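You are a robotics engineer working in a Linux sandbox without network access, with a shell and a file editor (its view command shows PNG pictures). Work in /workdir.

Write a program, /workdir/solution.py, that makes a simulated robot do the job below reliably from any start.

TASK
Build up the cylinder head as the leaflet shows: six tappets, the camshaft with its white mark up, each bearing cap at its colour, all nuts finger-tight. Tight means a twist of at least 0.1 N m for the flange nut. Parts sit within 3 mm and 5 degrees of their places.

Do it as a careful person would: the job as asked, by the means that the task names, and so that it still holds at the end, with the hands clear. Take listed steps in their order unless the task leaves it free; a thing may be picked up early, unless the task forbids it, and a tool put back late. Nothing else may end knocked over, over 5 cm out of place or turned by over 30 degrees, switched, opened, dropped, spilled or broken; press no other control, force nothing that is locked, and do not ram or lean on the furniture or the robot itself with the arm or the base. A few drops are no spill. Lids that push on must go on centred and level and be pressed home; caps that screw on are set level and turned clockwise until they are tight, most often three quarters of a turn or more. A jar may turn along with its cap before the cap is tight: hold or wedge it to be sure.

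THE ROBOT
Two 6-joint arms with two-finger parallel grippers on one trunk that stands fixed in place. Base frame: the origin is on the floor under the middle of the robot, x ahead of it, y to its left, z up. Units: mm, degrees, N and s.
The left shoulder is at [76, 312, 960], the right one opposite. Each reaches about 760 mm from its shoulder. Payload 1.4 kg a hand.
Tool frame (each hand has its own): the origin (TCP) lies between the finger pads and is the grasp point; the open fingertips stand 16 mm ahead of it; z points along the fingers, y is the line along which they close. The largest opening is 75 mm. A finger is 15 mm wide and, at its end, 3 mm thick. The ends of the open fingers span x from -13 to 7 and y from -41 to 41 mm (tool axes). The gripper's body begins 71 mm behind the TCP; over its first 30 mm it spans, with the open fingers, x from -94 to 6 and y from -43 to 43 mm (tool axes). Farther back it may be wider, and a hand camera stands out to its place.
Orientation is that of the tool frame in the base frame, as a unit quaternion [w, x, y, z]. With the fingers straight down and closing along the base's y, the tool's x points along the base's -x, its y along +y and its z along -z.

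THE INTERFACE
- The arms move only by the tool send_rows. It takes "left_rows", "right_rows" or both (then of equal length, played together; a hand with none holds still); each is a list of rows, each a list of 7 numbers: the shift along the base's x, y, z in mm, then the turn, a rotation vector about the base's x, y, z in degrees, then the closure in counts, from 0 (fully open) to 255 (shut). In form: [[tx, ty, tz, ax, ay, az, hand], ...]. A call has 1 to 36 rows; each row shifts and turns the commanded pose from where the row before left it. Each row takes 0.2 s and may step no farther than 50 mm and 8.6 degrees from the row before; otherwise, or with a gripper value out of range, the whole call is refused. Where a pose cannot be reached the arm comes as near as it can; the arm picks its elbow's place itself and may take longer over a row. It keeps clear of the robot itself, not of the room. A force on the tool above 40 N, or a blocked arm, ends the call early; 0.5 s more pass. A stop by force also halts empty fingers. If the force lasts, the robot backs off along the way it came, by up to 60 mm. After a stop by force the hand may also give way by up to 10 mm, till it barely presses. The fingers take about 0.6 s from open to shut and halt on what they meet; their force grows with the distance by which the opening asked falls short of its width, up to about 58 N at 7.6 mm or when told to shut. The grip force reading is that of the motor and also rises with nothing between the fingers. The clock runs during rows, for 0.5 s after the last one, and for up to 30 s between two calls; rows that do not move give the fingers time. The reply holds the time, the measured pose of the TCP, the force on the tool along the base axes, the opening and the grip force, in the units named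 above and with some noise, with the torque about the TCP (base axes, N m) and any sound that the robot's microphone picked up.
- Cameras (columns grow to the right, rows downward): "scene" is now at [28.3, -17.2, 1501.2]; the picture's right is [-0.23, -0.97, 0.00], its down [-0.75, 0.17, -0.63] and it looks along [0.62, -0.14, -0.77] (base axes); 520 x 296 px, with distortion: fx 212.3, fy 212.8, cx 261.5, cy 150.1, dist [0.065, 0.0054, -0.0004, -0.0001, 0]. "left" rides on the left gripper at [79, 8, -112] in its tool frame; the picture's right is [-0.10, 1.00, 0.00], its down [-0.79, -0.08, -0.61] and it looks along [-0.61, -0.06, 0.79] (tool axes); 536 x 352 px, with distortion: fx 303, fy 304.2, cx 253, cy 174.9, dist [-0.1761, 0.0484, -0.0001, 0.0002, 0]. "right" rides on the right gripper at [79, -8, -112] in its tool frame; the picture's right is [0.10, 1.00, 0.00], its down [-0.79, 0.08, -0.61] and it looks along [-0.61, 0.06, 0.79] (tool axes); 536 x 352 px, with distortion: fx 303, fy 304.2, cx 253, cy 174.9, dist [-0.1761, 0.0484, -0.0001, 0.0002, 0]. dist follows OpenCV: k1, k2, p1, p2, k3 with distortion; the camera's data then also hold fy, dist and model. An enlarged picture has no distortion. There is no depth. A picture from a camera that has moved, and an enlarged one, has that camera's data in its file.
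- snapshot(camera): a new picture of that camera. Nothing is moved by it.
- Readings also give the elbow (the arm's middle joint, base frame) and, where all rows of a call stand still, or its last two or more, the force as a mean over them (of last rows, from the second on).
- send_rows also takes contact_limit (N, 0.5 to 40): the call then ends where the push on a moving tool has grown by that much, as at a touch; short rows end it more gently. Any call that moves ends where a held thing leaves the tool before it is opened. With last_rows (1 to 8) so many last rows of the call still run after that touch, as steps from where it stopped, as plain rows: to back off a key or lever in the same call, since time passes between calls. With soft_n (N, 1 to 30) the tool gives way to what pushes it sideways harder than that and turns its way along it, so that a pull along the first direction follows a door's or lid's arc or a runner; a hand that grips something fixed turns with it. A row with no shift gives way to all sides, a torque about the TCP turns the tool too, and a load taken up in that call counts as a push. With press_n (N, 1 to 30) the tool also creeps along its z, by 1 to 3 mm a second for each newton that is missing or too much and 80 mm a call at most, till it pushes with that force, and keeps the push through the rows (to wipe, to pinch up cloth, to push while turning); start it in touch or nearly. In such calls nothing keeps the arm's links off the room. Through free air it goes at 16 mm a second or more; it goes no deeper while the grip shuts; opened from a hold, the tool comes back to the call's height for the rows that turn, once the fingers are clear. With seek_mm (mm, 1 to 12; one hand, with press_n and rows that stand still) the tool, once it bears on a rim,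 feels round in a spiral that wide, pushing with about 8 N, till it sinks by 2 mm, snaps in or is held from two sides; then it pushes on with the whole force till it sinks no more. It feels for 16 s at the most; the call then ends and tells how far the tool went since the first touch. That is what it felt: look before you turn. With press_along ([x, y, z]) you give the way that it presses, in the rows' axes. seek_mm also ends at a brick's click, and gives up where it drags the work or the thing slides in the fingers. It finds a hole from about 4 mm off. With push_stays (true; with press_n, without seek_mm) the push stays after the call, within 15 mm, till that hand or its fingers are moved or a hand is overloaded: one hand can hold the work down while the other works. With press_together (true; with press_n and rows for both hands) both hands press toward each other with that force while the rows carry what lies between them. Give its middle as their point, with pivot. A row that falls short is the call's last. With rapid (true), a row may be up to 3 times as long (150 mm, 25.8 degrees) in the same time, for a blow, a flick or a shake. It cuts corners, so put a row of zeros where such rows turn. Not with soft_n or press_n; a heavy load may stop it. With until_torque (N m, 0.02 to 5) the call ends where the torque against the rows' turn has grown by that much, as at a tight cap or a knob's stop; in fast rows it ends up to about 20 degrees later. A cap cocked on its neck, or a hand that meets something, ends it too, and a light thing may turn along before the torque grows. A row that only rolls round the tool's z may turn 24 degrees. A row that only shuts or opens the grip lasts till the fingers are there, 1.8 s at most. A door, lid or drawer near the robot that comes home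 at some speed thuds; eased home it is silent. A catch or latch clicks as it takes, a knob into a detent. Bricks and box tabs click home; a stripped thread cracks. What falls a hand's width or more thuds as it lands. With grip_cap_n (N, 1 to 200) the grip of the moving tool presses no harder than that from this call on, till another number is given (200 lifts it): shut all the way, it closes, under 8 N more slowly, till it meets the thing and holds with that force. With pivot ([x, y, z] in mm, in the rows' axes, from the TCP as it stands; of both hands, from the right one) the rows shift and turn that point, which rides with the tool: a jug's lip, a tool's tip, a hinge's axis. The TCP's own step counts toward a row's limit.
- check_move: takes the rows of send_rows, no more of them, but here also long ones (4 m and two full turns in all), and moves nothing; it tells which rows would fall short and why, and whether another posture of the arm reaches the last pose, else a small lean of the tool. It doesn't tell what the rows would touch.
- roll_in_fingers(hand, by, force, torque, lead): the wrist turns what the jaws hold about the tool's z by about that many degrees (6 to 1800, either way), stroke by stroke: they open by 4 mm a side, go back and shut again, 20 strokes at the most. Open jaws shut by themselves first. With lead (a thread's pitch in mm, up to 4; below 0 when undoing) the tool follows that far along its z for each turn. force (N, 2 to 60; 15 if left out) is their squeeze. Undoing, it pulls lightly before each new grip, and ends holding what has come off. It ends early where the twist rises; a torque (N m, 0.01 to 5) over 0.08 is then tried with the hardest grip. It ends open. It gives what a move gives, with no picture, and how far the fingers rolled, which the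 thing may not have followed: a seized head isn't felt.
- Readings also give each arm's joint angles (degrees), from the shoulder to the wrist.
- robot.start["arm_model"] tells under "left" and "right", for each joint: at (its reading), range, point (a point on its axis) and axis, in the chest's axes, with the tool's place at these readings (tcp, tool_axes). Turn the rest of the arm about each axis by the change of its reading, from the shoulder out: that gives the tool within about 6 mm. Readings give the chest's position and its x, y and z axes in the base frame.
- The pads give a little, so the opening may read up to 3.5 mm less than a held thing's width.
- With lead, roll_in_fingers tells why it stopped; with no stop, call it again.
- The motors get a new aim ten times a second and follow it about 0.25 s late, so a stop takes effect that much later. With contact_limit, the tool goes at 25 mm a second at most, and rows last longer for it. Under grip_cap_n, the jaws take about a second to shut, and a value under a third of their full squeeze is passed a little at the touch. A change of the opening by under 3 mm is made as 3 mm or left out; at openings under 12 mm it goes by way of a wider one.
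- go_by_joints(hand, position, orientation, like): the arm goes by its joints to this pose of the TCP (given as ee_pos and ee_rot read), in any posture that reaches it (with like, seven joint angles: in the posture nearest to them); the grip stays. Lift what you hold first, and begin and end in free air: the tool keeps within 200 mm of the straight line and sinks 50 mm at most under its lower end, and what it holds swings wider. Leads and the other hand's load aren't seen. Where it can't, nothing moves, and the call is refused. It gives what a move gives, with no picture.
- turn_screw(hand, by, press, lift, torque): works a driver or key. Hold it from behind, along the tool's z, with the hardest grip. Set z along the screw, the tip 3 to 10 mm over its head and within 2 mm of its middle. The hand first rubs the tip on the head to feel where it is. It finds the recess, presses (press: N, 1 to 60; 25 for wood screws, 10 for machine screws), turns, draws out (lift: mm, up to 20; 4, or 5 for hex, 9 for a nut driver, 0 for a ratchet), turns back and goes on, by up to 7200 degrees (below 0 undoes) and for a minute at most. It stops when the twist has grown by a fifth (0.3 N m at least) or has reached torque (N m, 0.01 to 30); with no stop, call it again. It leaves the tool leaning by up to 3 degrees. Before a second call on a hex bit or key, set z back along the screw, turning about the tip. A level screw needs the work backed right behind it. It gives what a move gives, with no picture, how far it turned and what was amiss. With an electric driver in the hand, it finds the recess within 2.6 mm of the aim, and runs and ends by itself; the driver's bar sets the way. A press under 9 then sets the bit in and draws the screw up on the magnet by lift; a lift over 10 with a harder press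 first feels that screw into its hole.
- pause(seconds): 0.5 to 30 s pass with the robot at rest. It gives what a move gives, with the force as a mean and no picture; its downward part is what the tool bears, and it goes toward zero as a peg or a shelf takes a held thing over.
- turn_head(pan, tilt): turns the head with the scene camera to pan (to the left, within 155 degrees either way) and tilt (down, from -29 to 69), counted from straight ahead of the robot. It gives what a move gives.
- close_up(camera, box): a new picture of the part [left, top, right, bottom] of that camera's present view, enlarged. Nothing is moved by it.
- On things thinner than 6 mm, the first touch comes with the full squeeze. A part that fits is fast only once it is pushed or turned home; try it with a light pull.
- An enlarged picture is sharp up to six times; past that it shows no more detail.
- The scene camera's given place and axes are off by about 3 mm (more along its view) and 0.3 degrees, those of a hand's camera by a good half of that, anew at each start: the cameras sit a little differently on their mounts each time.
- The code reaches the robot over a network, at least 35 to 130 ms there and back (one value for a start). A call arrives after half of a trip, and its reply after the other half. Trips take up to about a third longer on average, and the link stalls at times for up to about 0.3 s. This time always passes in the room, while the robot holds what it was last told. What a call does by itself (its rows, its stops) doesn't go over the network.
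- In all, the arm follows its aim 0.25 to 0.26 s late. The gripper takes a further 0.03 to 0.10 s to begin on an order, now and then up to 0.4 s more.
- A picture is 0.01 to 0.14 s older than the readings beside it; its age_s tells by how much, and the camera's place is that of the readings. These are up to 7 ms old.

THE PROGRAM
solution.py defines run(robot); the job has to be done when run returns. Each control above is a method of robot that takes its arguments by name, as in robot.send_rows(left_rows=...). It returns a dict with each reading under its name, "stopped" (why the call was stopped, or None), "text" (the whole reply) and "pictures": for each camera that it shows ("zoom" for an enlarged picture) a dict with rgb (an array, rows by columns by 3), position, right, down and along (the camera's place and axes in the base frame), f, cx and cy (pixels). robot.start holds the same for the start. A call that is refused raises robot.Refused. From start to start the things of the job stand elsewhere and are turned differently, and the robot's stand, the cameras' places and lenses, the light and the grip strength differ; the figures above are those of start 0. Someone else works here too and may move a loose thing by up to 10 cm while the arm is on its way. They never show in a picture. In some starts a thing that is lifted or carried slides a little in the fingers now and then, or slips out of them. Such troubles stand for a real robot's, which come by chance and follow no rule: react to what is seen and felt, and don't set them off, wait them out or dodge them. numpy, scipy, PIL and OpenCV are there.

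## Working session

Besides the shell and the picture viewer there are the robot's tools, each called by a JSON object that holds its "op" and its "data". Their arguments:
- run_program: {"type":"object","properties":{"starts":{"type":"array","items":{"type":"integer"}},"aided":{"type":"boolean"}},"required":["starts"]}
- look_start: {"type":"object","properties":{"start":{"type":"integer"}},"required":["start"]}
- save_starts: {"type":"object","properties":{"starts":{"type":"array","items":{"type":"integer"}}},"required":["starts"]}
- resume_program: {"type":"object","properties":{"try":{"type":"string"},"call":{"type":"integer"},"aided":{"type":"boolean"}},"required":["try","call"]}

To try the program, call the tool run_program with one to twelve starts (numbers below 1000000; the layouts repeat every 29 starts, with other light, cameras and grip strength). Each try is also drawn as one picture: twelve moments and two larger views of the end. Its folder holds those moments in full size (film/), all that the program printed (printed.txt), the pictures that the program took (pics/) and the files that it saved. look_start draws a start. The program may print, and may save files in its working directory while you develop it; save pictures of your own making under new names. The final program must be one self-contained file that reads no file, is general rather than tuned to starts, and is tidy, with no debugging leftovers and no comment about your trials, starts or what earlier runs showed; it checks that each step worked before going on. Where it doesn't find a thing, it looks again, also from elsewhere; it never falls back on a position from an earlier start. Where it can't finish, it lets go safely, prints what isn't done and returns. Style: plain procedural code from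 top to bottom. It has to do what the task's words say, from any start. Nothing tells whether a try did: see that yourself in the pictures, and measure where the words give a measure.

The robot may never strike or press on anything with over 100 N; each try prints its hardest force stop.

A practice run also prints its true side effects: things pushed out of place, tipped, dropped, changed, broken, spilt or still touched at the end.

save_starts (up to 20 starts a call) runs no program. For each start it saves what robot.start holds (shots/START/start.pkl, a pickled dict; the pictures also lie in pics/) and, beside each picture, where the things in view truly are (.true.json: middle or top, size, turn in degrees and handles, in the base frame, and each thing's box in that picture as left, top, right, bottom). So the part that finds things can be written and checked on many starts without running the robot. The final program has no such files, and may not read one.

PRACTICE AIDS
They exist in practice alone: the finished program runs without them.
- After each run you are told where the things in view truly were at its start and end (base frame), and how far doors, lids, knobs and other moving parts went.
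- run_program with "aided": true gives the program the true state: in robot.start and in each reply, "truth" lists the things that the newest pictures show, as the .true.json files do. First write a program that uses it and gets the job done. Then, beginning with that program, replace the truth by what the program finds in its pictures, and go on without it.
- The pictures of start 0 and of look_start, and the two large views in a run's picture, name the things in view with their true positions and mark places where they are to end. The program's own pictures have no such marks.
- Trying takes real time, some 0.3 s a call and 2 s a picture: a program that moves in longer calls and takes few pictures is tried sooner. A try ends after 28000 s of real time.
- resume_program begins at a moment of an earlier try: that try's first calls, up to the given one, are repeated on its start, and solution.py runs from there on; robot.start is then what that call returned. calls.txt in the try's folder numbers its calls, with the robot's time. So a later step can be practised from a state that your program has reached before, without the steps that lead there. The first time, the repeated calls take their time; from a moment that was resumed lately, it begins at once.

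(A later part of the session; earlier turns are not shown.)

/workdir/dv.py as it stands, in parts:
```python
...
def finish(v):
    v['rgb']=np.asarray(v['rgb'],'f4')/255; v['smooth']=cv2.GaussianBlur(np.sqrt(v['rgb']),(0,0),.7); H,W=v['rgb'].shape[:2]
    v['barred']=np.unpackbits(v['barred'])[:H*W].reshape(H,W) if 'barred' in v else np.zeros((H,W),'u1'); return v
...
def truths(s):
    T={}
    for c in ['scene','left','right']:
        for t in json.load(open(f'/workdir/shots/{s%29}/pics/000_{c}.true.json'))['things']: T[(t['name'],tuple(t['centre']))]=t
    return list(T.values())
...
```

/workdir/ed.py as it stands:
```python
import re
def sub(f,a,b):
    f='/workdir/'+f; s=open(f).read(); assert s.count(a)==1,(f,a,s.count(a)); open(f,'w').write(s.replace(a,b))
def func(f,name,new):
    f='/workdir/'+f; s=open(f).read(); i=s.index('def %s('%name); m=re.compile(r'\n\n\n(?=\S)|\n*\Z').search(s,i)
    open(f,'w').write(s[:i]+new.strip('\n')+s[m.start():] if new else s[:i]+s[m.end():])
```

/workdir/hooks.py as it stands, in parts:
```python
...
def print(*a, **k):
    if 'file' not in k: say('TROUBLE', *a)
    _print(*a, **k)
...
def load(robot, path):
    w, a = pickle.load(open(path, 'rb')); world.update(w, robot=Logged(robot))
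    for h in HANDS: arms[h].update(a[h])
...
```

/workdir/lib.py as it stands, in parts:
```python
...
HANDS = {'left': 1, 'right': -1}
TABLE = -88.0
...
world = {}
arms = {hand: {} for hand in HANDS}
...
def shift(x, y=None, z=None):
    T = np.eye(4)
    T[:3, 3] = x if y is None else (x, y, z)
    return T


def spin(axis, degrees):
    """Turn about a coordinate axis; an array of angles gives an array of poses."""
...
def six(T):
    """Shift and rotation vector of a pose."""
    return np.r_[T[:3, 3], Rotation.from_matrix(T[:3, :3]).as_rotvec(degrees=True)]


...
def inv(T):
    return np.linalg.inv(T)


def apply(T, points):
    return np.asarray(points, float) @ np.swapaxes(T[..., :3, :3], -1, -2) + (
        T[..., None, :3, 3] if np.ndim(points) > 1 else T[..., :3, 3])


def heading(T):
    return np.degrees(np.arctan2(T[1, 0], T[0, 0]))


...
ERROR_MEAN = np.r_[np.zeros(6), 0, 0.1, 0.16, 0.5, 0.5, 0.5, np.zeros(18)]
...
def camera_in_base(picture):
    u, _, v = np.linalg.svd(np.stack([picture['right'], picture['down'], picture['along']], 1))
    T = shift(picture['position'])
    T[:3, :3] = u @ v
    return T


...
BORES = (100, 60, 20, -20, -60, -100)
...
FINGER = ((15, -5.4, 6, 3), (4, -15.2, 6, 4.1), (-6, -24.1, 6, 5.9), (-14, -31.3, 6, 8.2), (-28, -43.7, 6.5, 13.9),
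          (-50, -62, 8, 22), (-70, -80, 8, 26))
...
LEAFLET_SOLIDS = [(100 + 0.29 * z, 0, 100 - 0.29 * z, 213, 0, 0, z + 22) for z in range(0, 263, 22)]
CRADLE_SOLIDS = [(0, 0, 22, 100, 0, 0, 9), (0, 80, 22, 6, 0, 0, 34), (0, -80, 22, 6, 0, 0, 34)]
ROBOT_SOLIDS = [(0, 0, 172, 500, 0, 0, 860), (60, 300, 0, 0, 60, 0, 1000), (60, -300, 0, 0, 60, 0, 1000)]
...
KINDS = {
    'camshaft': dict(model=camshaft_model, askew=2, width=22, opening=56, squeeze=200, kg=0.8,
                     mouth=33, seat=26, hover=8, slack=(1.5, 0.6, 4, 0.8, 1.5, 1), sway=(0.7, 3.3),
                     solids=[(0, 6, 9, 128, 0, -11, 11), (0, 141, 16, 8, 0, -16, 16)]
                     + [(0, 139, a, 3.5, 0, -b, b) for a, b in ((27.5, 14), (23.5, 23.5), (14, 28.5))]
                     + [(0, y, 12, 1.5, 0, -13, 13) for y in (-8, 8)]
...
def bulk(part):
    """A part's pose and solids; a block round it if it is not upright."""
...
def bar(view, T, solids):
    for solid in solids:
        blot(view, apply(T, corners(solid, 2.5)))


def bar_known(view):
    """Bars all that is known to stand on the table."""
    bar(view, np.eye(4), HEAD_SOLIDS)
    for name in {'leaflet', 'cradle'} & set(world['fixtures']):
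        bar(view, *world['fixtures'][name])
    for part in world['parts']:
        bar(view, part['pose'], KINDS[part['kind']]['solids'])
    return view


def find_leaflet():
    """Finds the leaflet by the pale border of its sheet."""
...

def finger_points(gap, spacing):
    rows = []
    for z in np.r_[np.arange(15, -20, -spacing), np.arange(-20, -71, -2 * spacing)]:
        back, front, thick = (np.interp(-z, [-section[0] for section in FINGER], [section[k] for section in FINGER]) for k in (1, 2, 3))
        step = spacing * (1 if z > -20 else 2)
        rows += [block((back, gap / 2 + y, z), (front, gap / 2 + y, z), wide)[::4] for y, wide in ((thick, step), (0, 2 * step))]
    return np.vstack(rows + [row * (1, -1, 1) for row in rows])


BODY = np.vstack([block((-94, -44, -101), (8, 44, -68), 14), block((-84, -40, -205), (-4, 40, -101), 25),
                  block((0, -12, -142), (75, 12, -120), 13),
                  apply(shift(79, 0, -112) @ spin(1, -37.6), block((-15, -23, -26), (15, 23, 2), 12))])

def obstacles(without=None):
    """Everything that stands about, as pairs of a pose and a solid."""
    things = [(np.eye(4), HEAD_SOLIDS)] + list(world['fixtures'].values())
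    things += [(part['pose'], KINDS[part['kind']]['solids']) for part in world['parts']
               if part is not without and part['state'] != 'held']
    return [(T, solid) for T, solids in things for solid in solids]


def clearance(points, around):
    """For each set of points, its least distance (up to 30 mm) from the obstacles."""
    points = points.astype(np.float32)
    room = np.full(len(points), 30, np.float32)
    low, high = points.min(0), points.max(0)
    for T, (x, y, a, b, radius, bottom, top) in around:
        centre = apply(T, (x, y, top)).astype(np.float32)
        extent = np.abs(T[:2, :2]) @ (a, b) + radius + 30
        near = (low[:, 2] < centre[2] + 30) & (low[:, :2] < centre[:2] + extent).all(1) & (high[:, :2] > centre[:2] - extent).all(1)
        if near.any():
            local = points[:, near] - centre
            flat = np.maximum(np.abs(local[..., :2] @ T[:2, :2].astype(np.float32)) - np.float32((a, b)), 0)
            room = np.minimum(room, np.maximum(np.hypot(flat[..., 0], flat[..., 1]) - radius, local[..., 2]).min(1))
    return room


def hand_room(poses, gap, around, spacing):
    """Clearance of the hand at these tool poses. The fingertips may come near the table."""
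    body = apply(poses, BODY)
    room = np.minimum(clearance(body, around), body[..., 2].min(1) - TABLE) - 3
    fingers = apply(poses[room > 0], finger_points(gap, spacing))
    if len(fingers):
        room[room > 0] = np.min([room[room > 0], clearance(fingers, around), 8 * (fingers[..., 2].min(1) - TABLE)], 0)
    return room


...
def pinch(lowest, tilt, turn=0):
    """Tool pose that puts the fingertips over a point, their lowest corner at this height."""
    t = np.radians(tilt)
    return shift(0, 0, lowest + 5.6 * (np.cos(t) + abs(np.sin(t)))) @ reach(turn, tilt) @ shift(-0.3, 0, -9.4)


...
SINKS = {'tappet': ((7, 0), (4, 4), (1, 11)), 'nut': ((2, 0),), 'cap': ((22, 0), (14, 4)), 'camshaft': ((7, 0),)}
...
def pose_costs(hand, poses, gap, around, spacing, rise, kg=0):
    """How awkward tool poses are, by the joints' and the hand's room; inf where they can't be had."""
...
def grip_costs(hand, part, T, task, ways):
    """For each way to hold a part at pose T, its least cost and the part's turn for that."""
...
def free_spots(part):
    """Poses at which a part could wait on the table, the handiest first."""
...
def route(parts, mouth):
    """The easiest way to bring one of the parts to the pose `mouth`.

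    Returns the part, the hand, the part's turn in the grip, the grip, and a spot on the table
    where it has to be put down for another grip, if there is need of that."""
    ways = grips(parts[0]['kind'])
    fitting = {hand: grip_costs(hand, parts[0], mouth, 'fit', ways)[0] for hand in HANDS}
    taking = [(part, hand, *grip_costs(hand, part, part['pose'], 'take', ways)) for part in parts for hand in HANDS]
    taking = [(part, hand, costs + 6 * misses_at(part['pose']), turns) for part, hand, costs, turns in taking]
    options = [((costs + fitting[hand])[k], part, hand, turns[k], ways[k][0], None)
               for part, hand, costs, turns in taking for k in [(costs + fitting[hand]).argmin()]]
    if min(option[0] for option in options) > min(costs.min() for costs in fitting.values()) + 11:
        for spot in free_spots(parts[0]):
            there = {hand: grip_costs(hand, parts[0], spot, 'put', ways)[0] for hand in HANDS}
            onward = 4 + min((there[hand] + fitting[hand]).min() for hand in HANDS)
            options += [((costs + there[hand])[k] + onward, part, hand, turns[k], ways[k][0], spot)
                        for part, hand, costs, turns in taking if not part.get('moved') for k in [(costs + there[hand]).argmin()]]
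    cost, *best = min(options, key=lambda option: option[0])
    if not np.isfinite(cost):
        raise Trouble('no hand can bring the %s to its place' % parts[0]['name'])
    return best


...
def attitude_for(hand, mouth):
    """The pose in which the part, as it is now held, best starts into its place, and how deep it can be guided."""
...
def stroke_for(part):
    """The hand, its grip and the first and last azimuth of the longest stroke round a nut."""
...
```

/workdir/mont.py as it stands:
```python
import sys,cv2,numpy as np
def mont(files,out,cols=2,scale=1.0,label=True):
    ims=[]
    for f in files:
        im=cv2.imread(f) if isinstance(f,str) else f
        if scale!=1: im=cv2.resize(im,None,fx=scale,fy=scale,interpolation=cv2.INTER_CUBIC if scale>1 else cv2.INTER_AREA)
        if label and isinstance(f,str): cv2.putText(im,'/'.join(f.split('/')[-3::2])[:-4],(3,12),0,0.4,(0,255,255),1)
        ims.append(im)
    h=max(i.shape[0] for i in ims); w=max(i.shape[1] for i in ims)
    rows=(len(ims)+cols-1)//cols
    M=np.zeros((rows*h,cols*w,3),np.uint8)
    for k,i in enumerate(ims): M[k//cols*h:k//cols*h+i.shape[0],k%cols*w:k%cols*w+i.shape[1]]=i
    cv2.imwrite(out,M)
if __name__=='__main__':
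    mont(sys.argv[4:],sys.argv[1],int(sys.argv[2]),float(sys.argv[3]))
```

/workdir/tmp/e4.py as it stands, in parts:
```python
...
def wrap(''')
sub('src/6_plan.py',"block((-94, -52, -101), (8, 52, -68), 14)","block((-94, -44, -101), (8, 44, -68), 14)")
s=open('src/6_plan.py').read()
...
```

View /workdir/tmp/a.png

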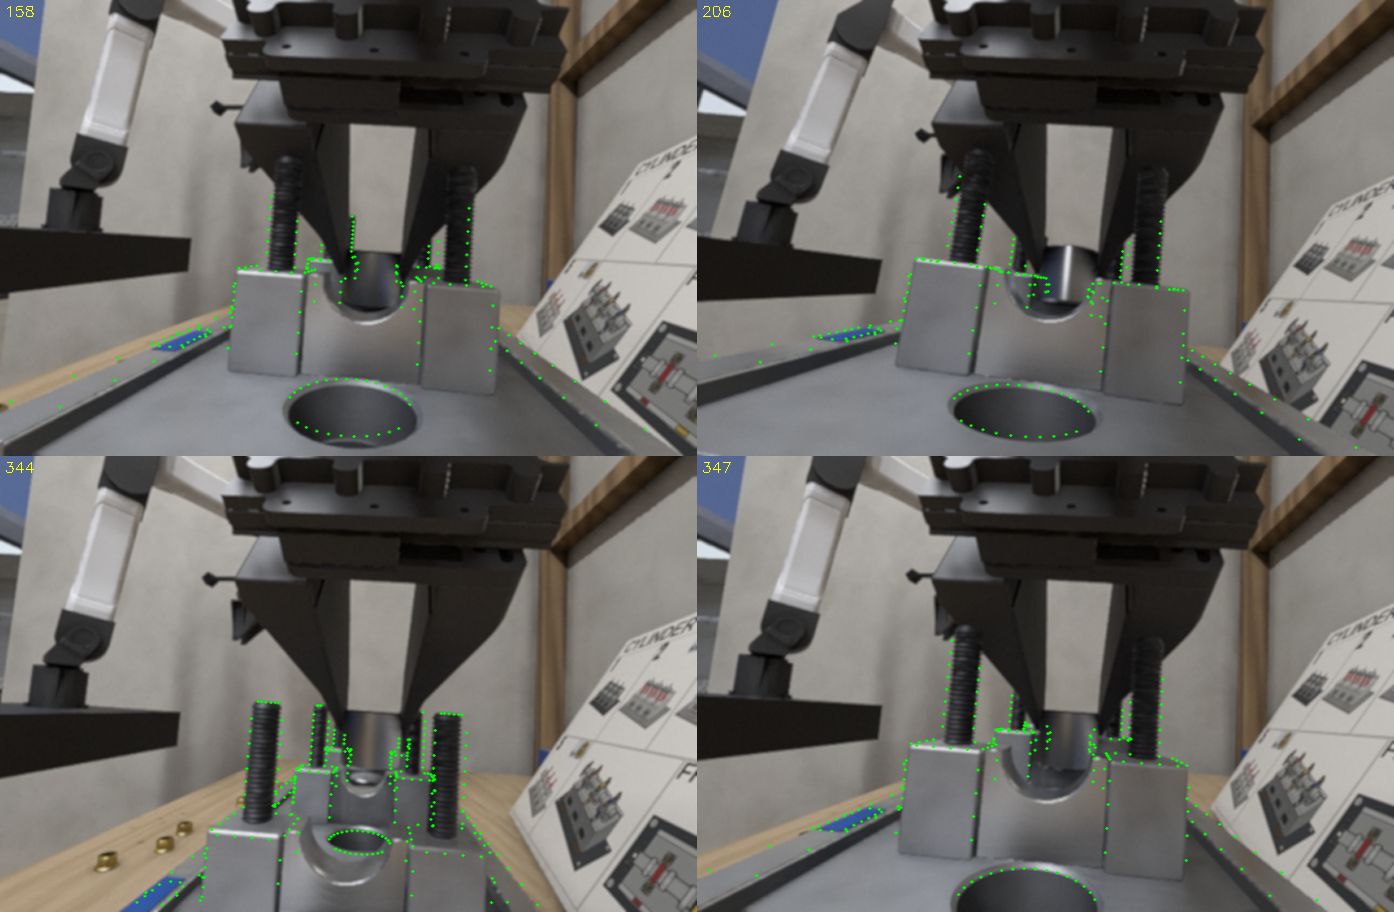

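```bash
cd /workdir && cp -r src tmp/src_031 && cat > tmp/e.py <<'E'
from ed import *
func('src/6_plan.py','finger_points','''
def finger_points(gap, spacing):
    """Points round the sections of both fingers."""
    rows = []
    for z in np.r_[np.arange(15, -20, -spacing), np.arange(-20, -71, -2 * spacing)]:
        back, front, thick = (np.interp(-z, [-section[0] for section in FINGER], [section[k] for section in FINGER]) for k in (1, 2, 3))
        ring = np.array([(back, 0, z), (back, thick, z), (front, thick, z), (front, 0, z), (back, 0, z)]) + (0, gap / 2, 0)
        step = spacing * (1 if z > -20 else 2)
        for a, b, apart in zip(ring, ring[1:], (5, step, 5, 2 * step)):
            rows.append(np.linspace(a, b, int(np.linalg.norm(b - a) / apart) + 1, endpoint=False))
    return np.vstack(rows + [row * (1, -1, 1) for row in rows])
''')
sub('src/6_plan.py',"""    things += [(part['pose'], KINDS[part['kind']]['solids']) for part in world['parts']
               if part is not without and part['state'] != 'held']""","""    things += [bulk(part) for part in world['parts'] if part is not without and part['state'] != 'held']""")
sub('src/6_plan.py','''def clearance(points, around):
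    """For each set of points, its least distance (up to 30 mm) from the obstacles."""''','''def clearance(points, around, thinnest=0):
    """For each set of points, its least distance (up to 30 mm) from the obstacles.

    These count as `thinnest` in radius at least, so that none slips between the points."""''')
sub('src/6_plan.py',"""        centre = apply(T, (x, y, top)).astype(np.float32)
""","""        centre, radius = apply(T, (x, y, top)).astype(np.float32), max(radius, thinnest - max(a, b))
""")
sub('src/6_plan.py',"clearance(body, around), body","clearance(body, around, 10), body")
sub('src/5b_parts.py',"bar(view, part['pose'], KINDS[part['kind']]['solids'])","bar(view, *bulk(part))")
E
python3 tmp/e.py; cat src/[0-9]*.py > lib.py
grep -o "HEADS=.*" tmp/feas.py; grep -A12 "def setup" tmp/feas.py | grep -o "spin(2,t.*"; grep -h "leaflet\|recognise" runs/028_start*/say.txt runs/031*/say.txt | grep -o "\[[-0-9. ]*\] *$" | sort | uniq -c | sort -rn | head -20
```

```text
HEADS=[(636,-50),(537,-103),(480,0),(528,-5),(528,45),(572,-5),(578,5),(525,-105),(470,-50),(480,-50),(480,0),(480,-160),(525,3),(478,-50),(472,-48),(575,-50),(475,-50),(525,-97),(478,0),(528,-50),(430,-103),(530,100),(522,5),(523,-100),(478,-50),(478,-47),(525,-100),(527,57),(480,-155)]
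spin(2,t['yaw']+{'cap':90,'camshaft':90}.get(k,0))@shift(0,-14*(k=='camshaft'),0)))
     39 [142.  33.   3.]
     25 [191. -80.   1.]
     17 [169. -83.  -1.]
      7 [167. 137. -12.]
      6 [ 191. -101.    6.]
      4 [184. -59.  -7.]
      4 [124.  17.  -5.]
      4 [ 191. -100.    6.]
      3 [158.  45.   2.]
      1 [ 190. -100.    6.]
```

```bash
cd /workdir && cat > tmp/feas.py <<'E'
from dv import *
import time,sys,os
HEADS=[(625,-50),(525,-100),(475,0),(525,0),(525,50),(575,0),(575,0),(525,-100),(475,-50),(475,-50),(475,0),(475,-150),(525,0),(475,-50),(475,-50),(575,-50),(475,-50),(525,-100),(475,0),(525,-50),(425,-100),(525,100),(525,0),(525,-100),(475,-50),(475,-50),(525,-100),(525,50),(475,-150)]
HID={8:(105,61),13:(126,67),20:(108,37)}
def startview(s):
    p=pickle.load(open(f'/workdir/shots/{s}/start.pkl','rb'))['pictures']['scene']
    K=np.array([[p['f'],0,p['cx']],[0,p['fy'],p['cy']],[0,0,1]]); K2=np.array([[2*p['f'],0,2*p['cx']],[0,2*p['f'],2*p['cy']],[0,0,1]])
    m=cv2.initUndistortRectifyMap(K,np.array(p['dist']),None,K2,(1040,592),cv2.CV_32FC1)
    return finish(dict(camera='scene',f=2*p['f'],centre=K2[:2,2],rgb=cv2.remap(np.asarray(p['rgb']),*m,cv2.INTER_CUBIC),pose=world['base']@camera_in_base(p)))
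LF=pickle.load(open('tmp/lf.pkl','rb')) if os.path.exists('tmp/lf.pkl') else {}
def setup(s):
    world.update(base=shift(-HEADS[s][0],-HEADS[s][1],-829),parts=[],misses=[],failures=[])
    world['fixtures']={'robot':(world['base'],ROBOT_SOLIDS)}
    if s not in LF:
        lib.take=lambda *a:startview(s); find_leaflet(); LF[s]=world['fixtures'].get('leaflet'); pickle.dump(LF,open('tmp/lf.pkl','wb'))
    world['fixtures']['leaflet']=LF[s] or (shift(170,0,TABLE),LEAFLET_SOLIDS)
    for h,a in arms.items(): a.update(errors=ERROR_MEAN*0,load=0,part=None,mount=shift(79,0,-112))
    for t in truths(s):
        k=[k for k in ('camshaft','tappet','nut','cap') if k in t['name']]
        if k:
            k=k[0]; p=apply(world['base'],t['centre']); world['parts'].append(dict(kind=k,name=k,state='loose',pose=shift(p[0],p[1],TABLE+35*(k=='camshaft'))@spin(2,t['yaw']+{'cap':90,'camshaft':90}.get(k,0))@shift(0,-14*(k=='camshaft'),0)))
            if k=='camshaft': world['fixtures']['cradle']=(shift(*world['parts'][-1]['pose'][:2,3],TABLE)@spin(2,t['yaw']+90),CRADLE_SOLIDS)
    if sum(p['kind']=='tappet' for p in world['parts'])<6: world['parts'].append(dict(kind='tappet',name='tappet',state='loose',pose=shift(*HID.get(s,(110,55)),TABLE)))
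def tilt_of(T): return round(np.degrees(np.arctan2(-T[2,0],-T[2,2])))
if __name__=='__main__':
    for s in range(29):
        setup(s); print(s,HEADS[s],LF[s] and six(LF[s][0])[[0,1,5]].round(),[sum(k in t['name'] for t in truths(s)) for k in KINDS],end=' | ')
        if s%4==3: print()
E
N=20 ./py tmp/feas.py
```

```text
0 (625, -50) [154.  36.   2.] [2, 2, 6, 6] | 1 (525, -100) [173.  22.   1.] [1, 3, 6, 6] | 2 (475, 0) [132.  16.  -5.] [1, 3, 6, 6] | 3 (525, 0) [ 192. -104.    6.] [1, 3, 6, 6] | 
4 (525, 50) [185. -64.  -7.] [1, 3, 6, 6] | 5 (575, 0) [156.  96.  10.] [1, 3, 6, 6] | 6 (575, 0) [171. -94.   9.] [1, 3, 6, 6] | 7 (525, -100) [164. -83.  -1.] [1, 3, 6, 6] | 
8 (475, -50) [156.  50.   1.] [1, 3, 6, 6] | 9 (475, -50) None [1, 3, 6, 6] | 10 (475, 0) [179.  -7.  -7.] [1, 3, 6, 6] | 11 (475, -150) [199. -81.   2.] [1, 3, 6, 6] | 
12 (525, 0) [160. 141. -12.] [1, 3, 6, 6] | 13 (475, -50) [186. -24.  -6.] [1, 3, 6, 6] | 14 (475, -50) [ 194. -129.    5.] [1, 3, 6, 6] | 15 (575, -50) [110.   2.  10.] [1, 3, 6, 6] | 
16 (475, -50) [204. -74.  -2.] [2, 3, 5, 6] | 17 (525, -100) [211. 118.   0.] [1, 3, 6, 6] | 18 (475, 0) [183. -32.  -6.] [1, 3, 6, 6] | 19 (525, -50) [204.  64.   3.] [1, 3, 6, 6] | 
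20 (425, -100) None [1, 3, 6, 6] | 21 (525, 100) [180.  59.  -6.] [2, 3, 5, 6] | 22 (525, 0) [198.  76.   4.] [1, 3, 6, 6] | 23 (525, -100) [135. -94.  -2.] [1, 3, 6, 6] | 
24 (475, -50) [196.  11.  -3.] [1, 3, 6, 6] | 25 (475, -50) [178. -87.  -0.] [1, 3, 6, 6] | 26 (525, -100) [175. 101.  -6.] [1, 3, 6, 6] | 27 (525, 50) [171.  59.   5.] [1, 3, 6, 6] | 
28 (475, -150) [188.  65.  -3.] [2, 3, 5, 6] | 
```

```bash
cd /workdir && cat > tmp/a.py <<'E'
from tmp.feas import *
for s in (0,16,21,28):
    print(s,[(t['name'],t['centre'][:2]) for t in truths(s) if 'cam' in t['name'] or ('cap' in t['name'] and s==0)])
for s in (8,13,20,15,23,2): 
    setup(s); print(s,[p['pose'][:2,3].round().tolist() for p in world['parts'] if p['kind']=='tappet'])
E
./py tmp/a.py; head -c 1500 runs/028_start29/say.txt | grep recognise | cut -c1-500; grep -m1 recognise runs/028_start29/say.txt | cut -c1-500
```

```text
0 [('camshaft', [429.0, -342.0]), ('red-marked bearing cap', [542.0, -425.0]), ('yellow-marked bearing cap', [755.0, -303.0]), ('camshaft cradle', [428.0, -356.0])]
16 [('camshaft', [256.0, -215.0]), ('camshaft cradle', [254.0, -228.0])]
21 [('camshaft', [349.0, -201.0]), ('camshaft cradle', [350.0, -214.0])]
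28 [('camshaft', [285.0, -327.0]), ('camshaft cradle', [282.0, -340.0])]
8 [[-24.0, 234.0], [42.0, 339.0], [-19.0, 343.0], [105.0, 61.0], [83.0, 218.0], [106.0, 369.0]]
13 [[-28.0, 194.0], [-4.0, 292.0], [-78.0, 389.0], [126.0, 67.0], [134.0, 249.0], [-73.0, 273.0]]
20 [[-113.0, 122.0], [90.0, 245.0], [-54.0, 388.0], [110.0, 34.0], [131.0, 344.0], [81.0, 356.0]]
15 [[-184.0, 203.0], [-35.0, 268.0], [-217.0, 424.0], [19.0, 254.0], [113.0, 323.0], [-69.0, 346.0]]
23 [[-34.0, 203.0], [29.0, 266.0], [-32.0, 273.0], [162.0, 214.0], [104.0, 187.0], [-34.0, 445.0]]
2 [[-95.0, 216.0], [-84.0, 313.0], [-152.0, 373.0], [-46.0, 257.0], [113.0, 260.0], [30.0, 313.0]]
[13] recognise {'camshaft': [[-198, -305]], 'cap': [[-83, -375], [-64, -267], [130, -253]], 'tappet': [[78, 223], [-96, 227], [20, 246], [-34, 246], [-22, 340], [-118, 431]], 'nut': [[-139, 347], [-224, 390], [-190, 255], [-133, 154], [-164, 299], [-227, 143]]} [142.  33.   3.]
[46] recognise {'camshaft': [[-198, -305]], 'cap': [[-83, -375], [-64, -267], [130, -253]], 'tappet': [[18, 308], [78, 223], [-96,
[13] recognise {'camshaft': [[-198, -305]], 'cap': [[-83, -375], [-64, -267], [130, -253]], 'tappet': [[78, 223], [-96, 227], [20, 246], [-34, 246], [-22, 340], [-118, 431]], 'nut': [[-139, 347], [-224, 390], [-190, 255], [-133, 154], [-164, 299], [-227, 143]]} [142.  33.   3.]
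```

```bash
cd /workdir && cat > tmp/hid.py <<'E'
from tmp.feas import *
for s in (8,13,20,16,21,28):
    setup(s); world['parts']=[]
    for at in [HID[s]] if s in HID else [(105,60),(125,65),(110,30)]:
        around=obstacles(); out=[]
        for h in HANDS:
          for roll in (0,-8,8,-16,16):
            az=np.arange(-180,180,2.5); tl=np.arange(-40,66,2.5)
            P=np.array([shift(*at,TABLE)@spin(2,az)@shift(0,0,20)@spin(0,roll)@shift(0,0,-20)@pinch(13,t) for t in tl])
            c=pose_costs(h,P,42,around,6,25); i,j=np.unravel_index(c.argmin(),c.shape)
            if np.isfinite(c.min()): out.append('%s r%d az%.0f t%.0f c%.0f n%d'%(h[0],roll,az[j],tl[i],c.min(),np.isfinite(c).sum()))
        print(s,at,'; '.join(out),flush=True)
E
./py tmp/hid.py
```

```text
8 (105, 61) l r0 az-90 t55 c5 n24; l r-8 az-85 t55 c6 n5; l r8 az-100 t50 c17 n1; l r-16 az-78 t52 c9 n4; r r0 az90 t55 c5 n7; r r-8 az100 t50 c19 n1; r r8 az82 t52 c12 n2
13 (126, 67) l r0 az-80 t52 c2 n58; l r-8 az-72 t52 c3 n81; l r8 az-88 t52 c2 n66; l r-16 az-62 t50 c3 n154; l r16 az-100 t52 c4 n96; r r0 az78 t50 c4 n17; r r-8 az88 t52 c3 n39; r r8 az-90 t-32 c8 n5; r r-16 az98 t50 c4 n55; r r16 az-82 t-38 c4 n45
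20 (108, 37) l r0 az-92 t52 c3 n45; l r-8 az-88 t52 c3 n68; l r8 az-100 t55 c4 n33; l r-16 az-80 t52 c3 n59; r r0 az98 t50 c2 n390; r r-8 az-85 t-28 c3 n103; r r8 az90 t50 c2 n191; r r-16 az-90 t-38 c4 n20; r r16 az85 t50 c2 n84
16 (105, 60) l r0 az-90 t55 c5 n24; l r-8 az-85 t55 c6 n7; l r8 az-100 t55 c17 n2; l r-16 az-78 t52 c9 n5; r r0 az90 t55 c5 n7; r r-8 az100 t55 c18 n2; r r8 az82 t52 c12 n3
16 (125, 65) l r0 az-80 t52 c2 n52; l r-8 az-72 t52 c3 n77; l r8 az-88 t52 c3 n60; l r-16 az-65 t52 c3 n149; l r16 az-100 t52 c4 n92; r r0 az82 t55 c4 n17; r r-8 az88 t52 c3 n38; r r8 az-90 t-32 c7 n6; r r-16 az100 t52 c4 n62; r r16 az-82 t-38 c4 n53
16 (110, 30) l r0 az-88 t55 c4 n9; l r-8 az-82 t55 c7 n10; l r8 az-98 t55 c6 n10; l r-16 az78 t-40 c12 n4; r r0 az90 t52 c4 n27; r r-8 az98 t55 c5 n22; r r8 az-82 t-40 c6 n25; r r16 az-75 t-38 c7 n10
21 (105, 60) 
21 (125, 65) l r0 az-72 t55 c7 n6; l r-8 az-40 t35 c8 n14; l r8 az-80 t55 c6 n10; l r-16 az-40 t40 c6 n31; l r16 az-92 t42 c8 n32
21 (110, 30) 
28 (105, 60) r r0 az92 t55 c4 n48; r r-8 az102 t55 c8 n8; r r8 az85 t52 c5 n25; r r16 az-72 t-40 c9 n8
28 (125, 65) l r0 az-75 t55 c5 n5; l r-8 az-70 t55 c8 n2; l r8 az-82 t52 c5 n8; l r-16 az-60 t52 c10 n4; l r16 az-92 t50 c9 n11; r r0 az85 t52 c2 n71; r r-8 az90 t50 c2 n114; r r8 az-88 t-32 c3 n87; r r-16 az102 t48 c4 n124; r r16 az-82 t-38 c3 n203
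28 (110, 30) r r0 az90 t52 c3 n83; r r-8 az100 t52 c5 n46; r r8 az82 t50 c4 n77; r r16 az-70 t-30 c6 n36
```

```bash
cd /workdir && cat > tmp/e.py <<'E'
from ed import *
sub('src/6_plan.py',"""    fitting = {hand: grip_costs(hand, parts[0], mouth, 'fit', ways)[0] for hand in HANDS}""","""    fitting = {hand: 2 * grip_costs(hand, parts[0], mouth, 'fit', ways)[0] for hand in HANDS}""")
sub('src/6_plan.py',"min(costs.min() for costs in fitting.values()) + 11:","min(costs.min() for costs in fitting.values()) + 12:")
E
python3 tmp/e.py; cat src/[0-9]*.py > lib.py
cat > tmp/r.py <<'E'
from tmp.feas import *
only=os.environ.get('K')
for s in map(int,sys.argv[1:]):
    setup(s); t0=time.time(); out=''
    for kind,places in (('tappet',[(0,y) for y in BORES]),('camshaft',[(0,0)]),('cap',[(0,80),(0,0),(0,-80)]),('nut',[(x,y) for y in (0,80,-80) for x in (24,-24)])):
      out+=' '+kind[:3]+':'
      for pl in places:
        m=shift(*pl,KINDS[kind]['mouth']); o=' '
        ps=[p for p in world['parts'] if p['kind']==kind and p['state']=='loose']
        if only and kind not in only:
            if ps: ps[0].update(state='fitted',pose=shift(*pl,KINDS[kind]['seat']),place=pl)
            continue
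        for k in range(2):
          if not ps: o+='none'; break
          try: p,h,turn,g,spot=route(ps,m)
          except Trouble as e: o+='FAIL%s'%[(*p['pose'][:2,3].round().tolist(),round(heading(p['pose']))) for p in ps]; p=ps[0]; p.update(pose=free_spots(p)[0],moved=True) if kind!='camshaft' else 0; continue
          o+='%s%d'%(h[0],tilt_of(g))
          if spot is None:
            arms[h].update(part=p,held=inv(g)); T,sink=attitude_for(h,m); arms[h]['part']=None
            c=grip_costs(h,p,m,'fit',[(g,sink,0)])[0][0]
            o+='@%d'%heading(T)+('s%d'%sink if sink!=SINKS[kind][0][0] else '')+('(%d)'%c if c>8 else '')
            p.update(state='fitted',pose=shift(*pl,KINDS[kind]['seat']),place=pl); break
          p.update(pose=spot,moved=True)
        if kind=='nut' and p['state']=='fitted':
            try: r=stroke_for(p); o+='/%d'%(r[2]-r[3])
            except Trouble as e: o+='/FAIL'
        out+=o
    print(s,HEADS[s],out,'%.0fs'%(time.time()-t0),flush=True)
E
(K=tappet ./py tmp/r.py 0 1 2 3 4 5 7 8 > tmp/o1 & K=tappet ./py tmp/r.py 11 13 15 16 19 20 21 28 > tmp/o2; wait); cat tmp/o1 tmp/o2
```

```text
0 (625, -50)  tap: l55@-69(10) l45@-50s4(15) l45@-40s4(16) r45@70(15) l30r38@50s4(16) l50r50@70(11) cam: cap: nut: 8s
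1 (525, -100)  tap: l45@-90 l30r-10@-69(11) l45@-90(9) l30r0@-90 l45r0@90 l50r0@-90 cam: cap: nut: 25s
2 (475, 0)  tap: l-10@90 l0@-90 l38@-90 r38@90 l-10@70(10) l30r-10@-90 cam: cap: nut: 20s
3 (525, 0)  tap: l-10@90 l10@-90(14) l38@-90 l30r38@90 l45r10@90(14) l58r-10@-90 cam: cap: nut: 22s
4 (525, 50)  tap: l0@90 l10@-90(9) l38@-90 r45@90(8) l30@-100(16) l45r45@90 cam: cap: nut: 14s
5 (575, 0)  tap: l-20@90 l38@-50s4(15) l45@-90(10) l30r45@90(10) l45@-50s4(11) l45r-10@-90(8) cam: cap: nut: 11s
7 (525, -100)  tap: l45@-90 l30r-10@-69(11) l45@-90(9) l50r0@-90 l50r0@90 l50r0@-90 cam: cap: nut: 25s
8 (475, -50)  tap: l38@-90 l10@-90(10) l38@-90 r38@90 l30r0@90 l55r0@-90 cam: cap: nut: 25s
11 (475, -150)  tap: l45@-90 r0@-80(8) r0@90 r38@90 l38r0@90 l50r0@-90 cam: cap: nut: 25s
13 (475, -50)  tap: l45@-90 l10@-90(10) l38@-90 r38@90 l20r0@90 r45@90 cam: cap: nut: 20s
15 (575, -50)  tap: l-20@90(8) r38@50s4(11) l45@-69(13) l30r38@90(9) l45@-50s4(16) l50r-20@-90 cam: cap: nut: 12s
16 (475, -50)  tap: l45@-90 l10@-90(10) l38@-90 r38@90 l38r0@90 l55r0@-90 cam: cap: nut: 26s
19 (525, -50)  tap: l45@-90 l20@-69s4(11) l38@-90 l10r38@90 l45r10@90(9) l45r0@-90 cam: cap: nut: 21s
20 (425, -100)  tap: r0@90 l10@-90(9) r0@90 r38@90 l30r0@90 l30r0@-90 cam: cap: nut: 29s
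21 (525, 100)  tap: l0@90 l0@-90 l0@90 l0@-100(13) l30@-100(10) FAIL[(110.0, 55.0, 0)]r45@90 cam: cap: nut: 15s
28 (475, -150)  tap: l45@-90 r0@-80(8) l38@-90(9) r38@90 l45r0@90 r-20@-90 cam: cap: nut: 20s
```

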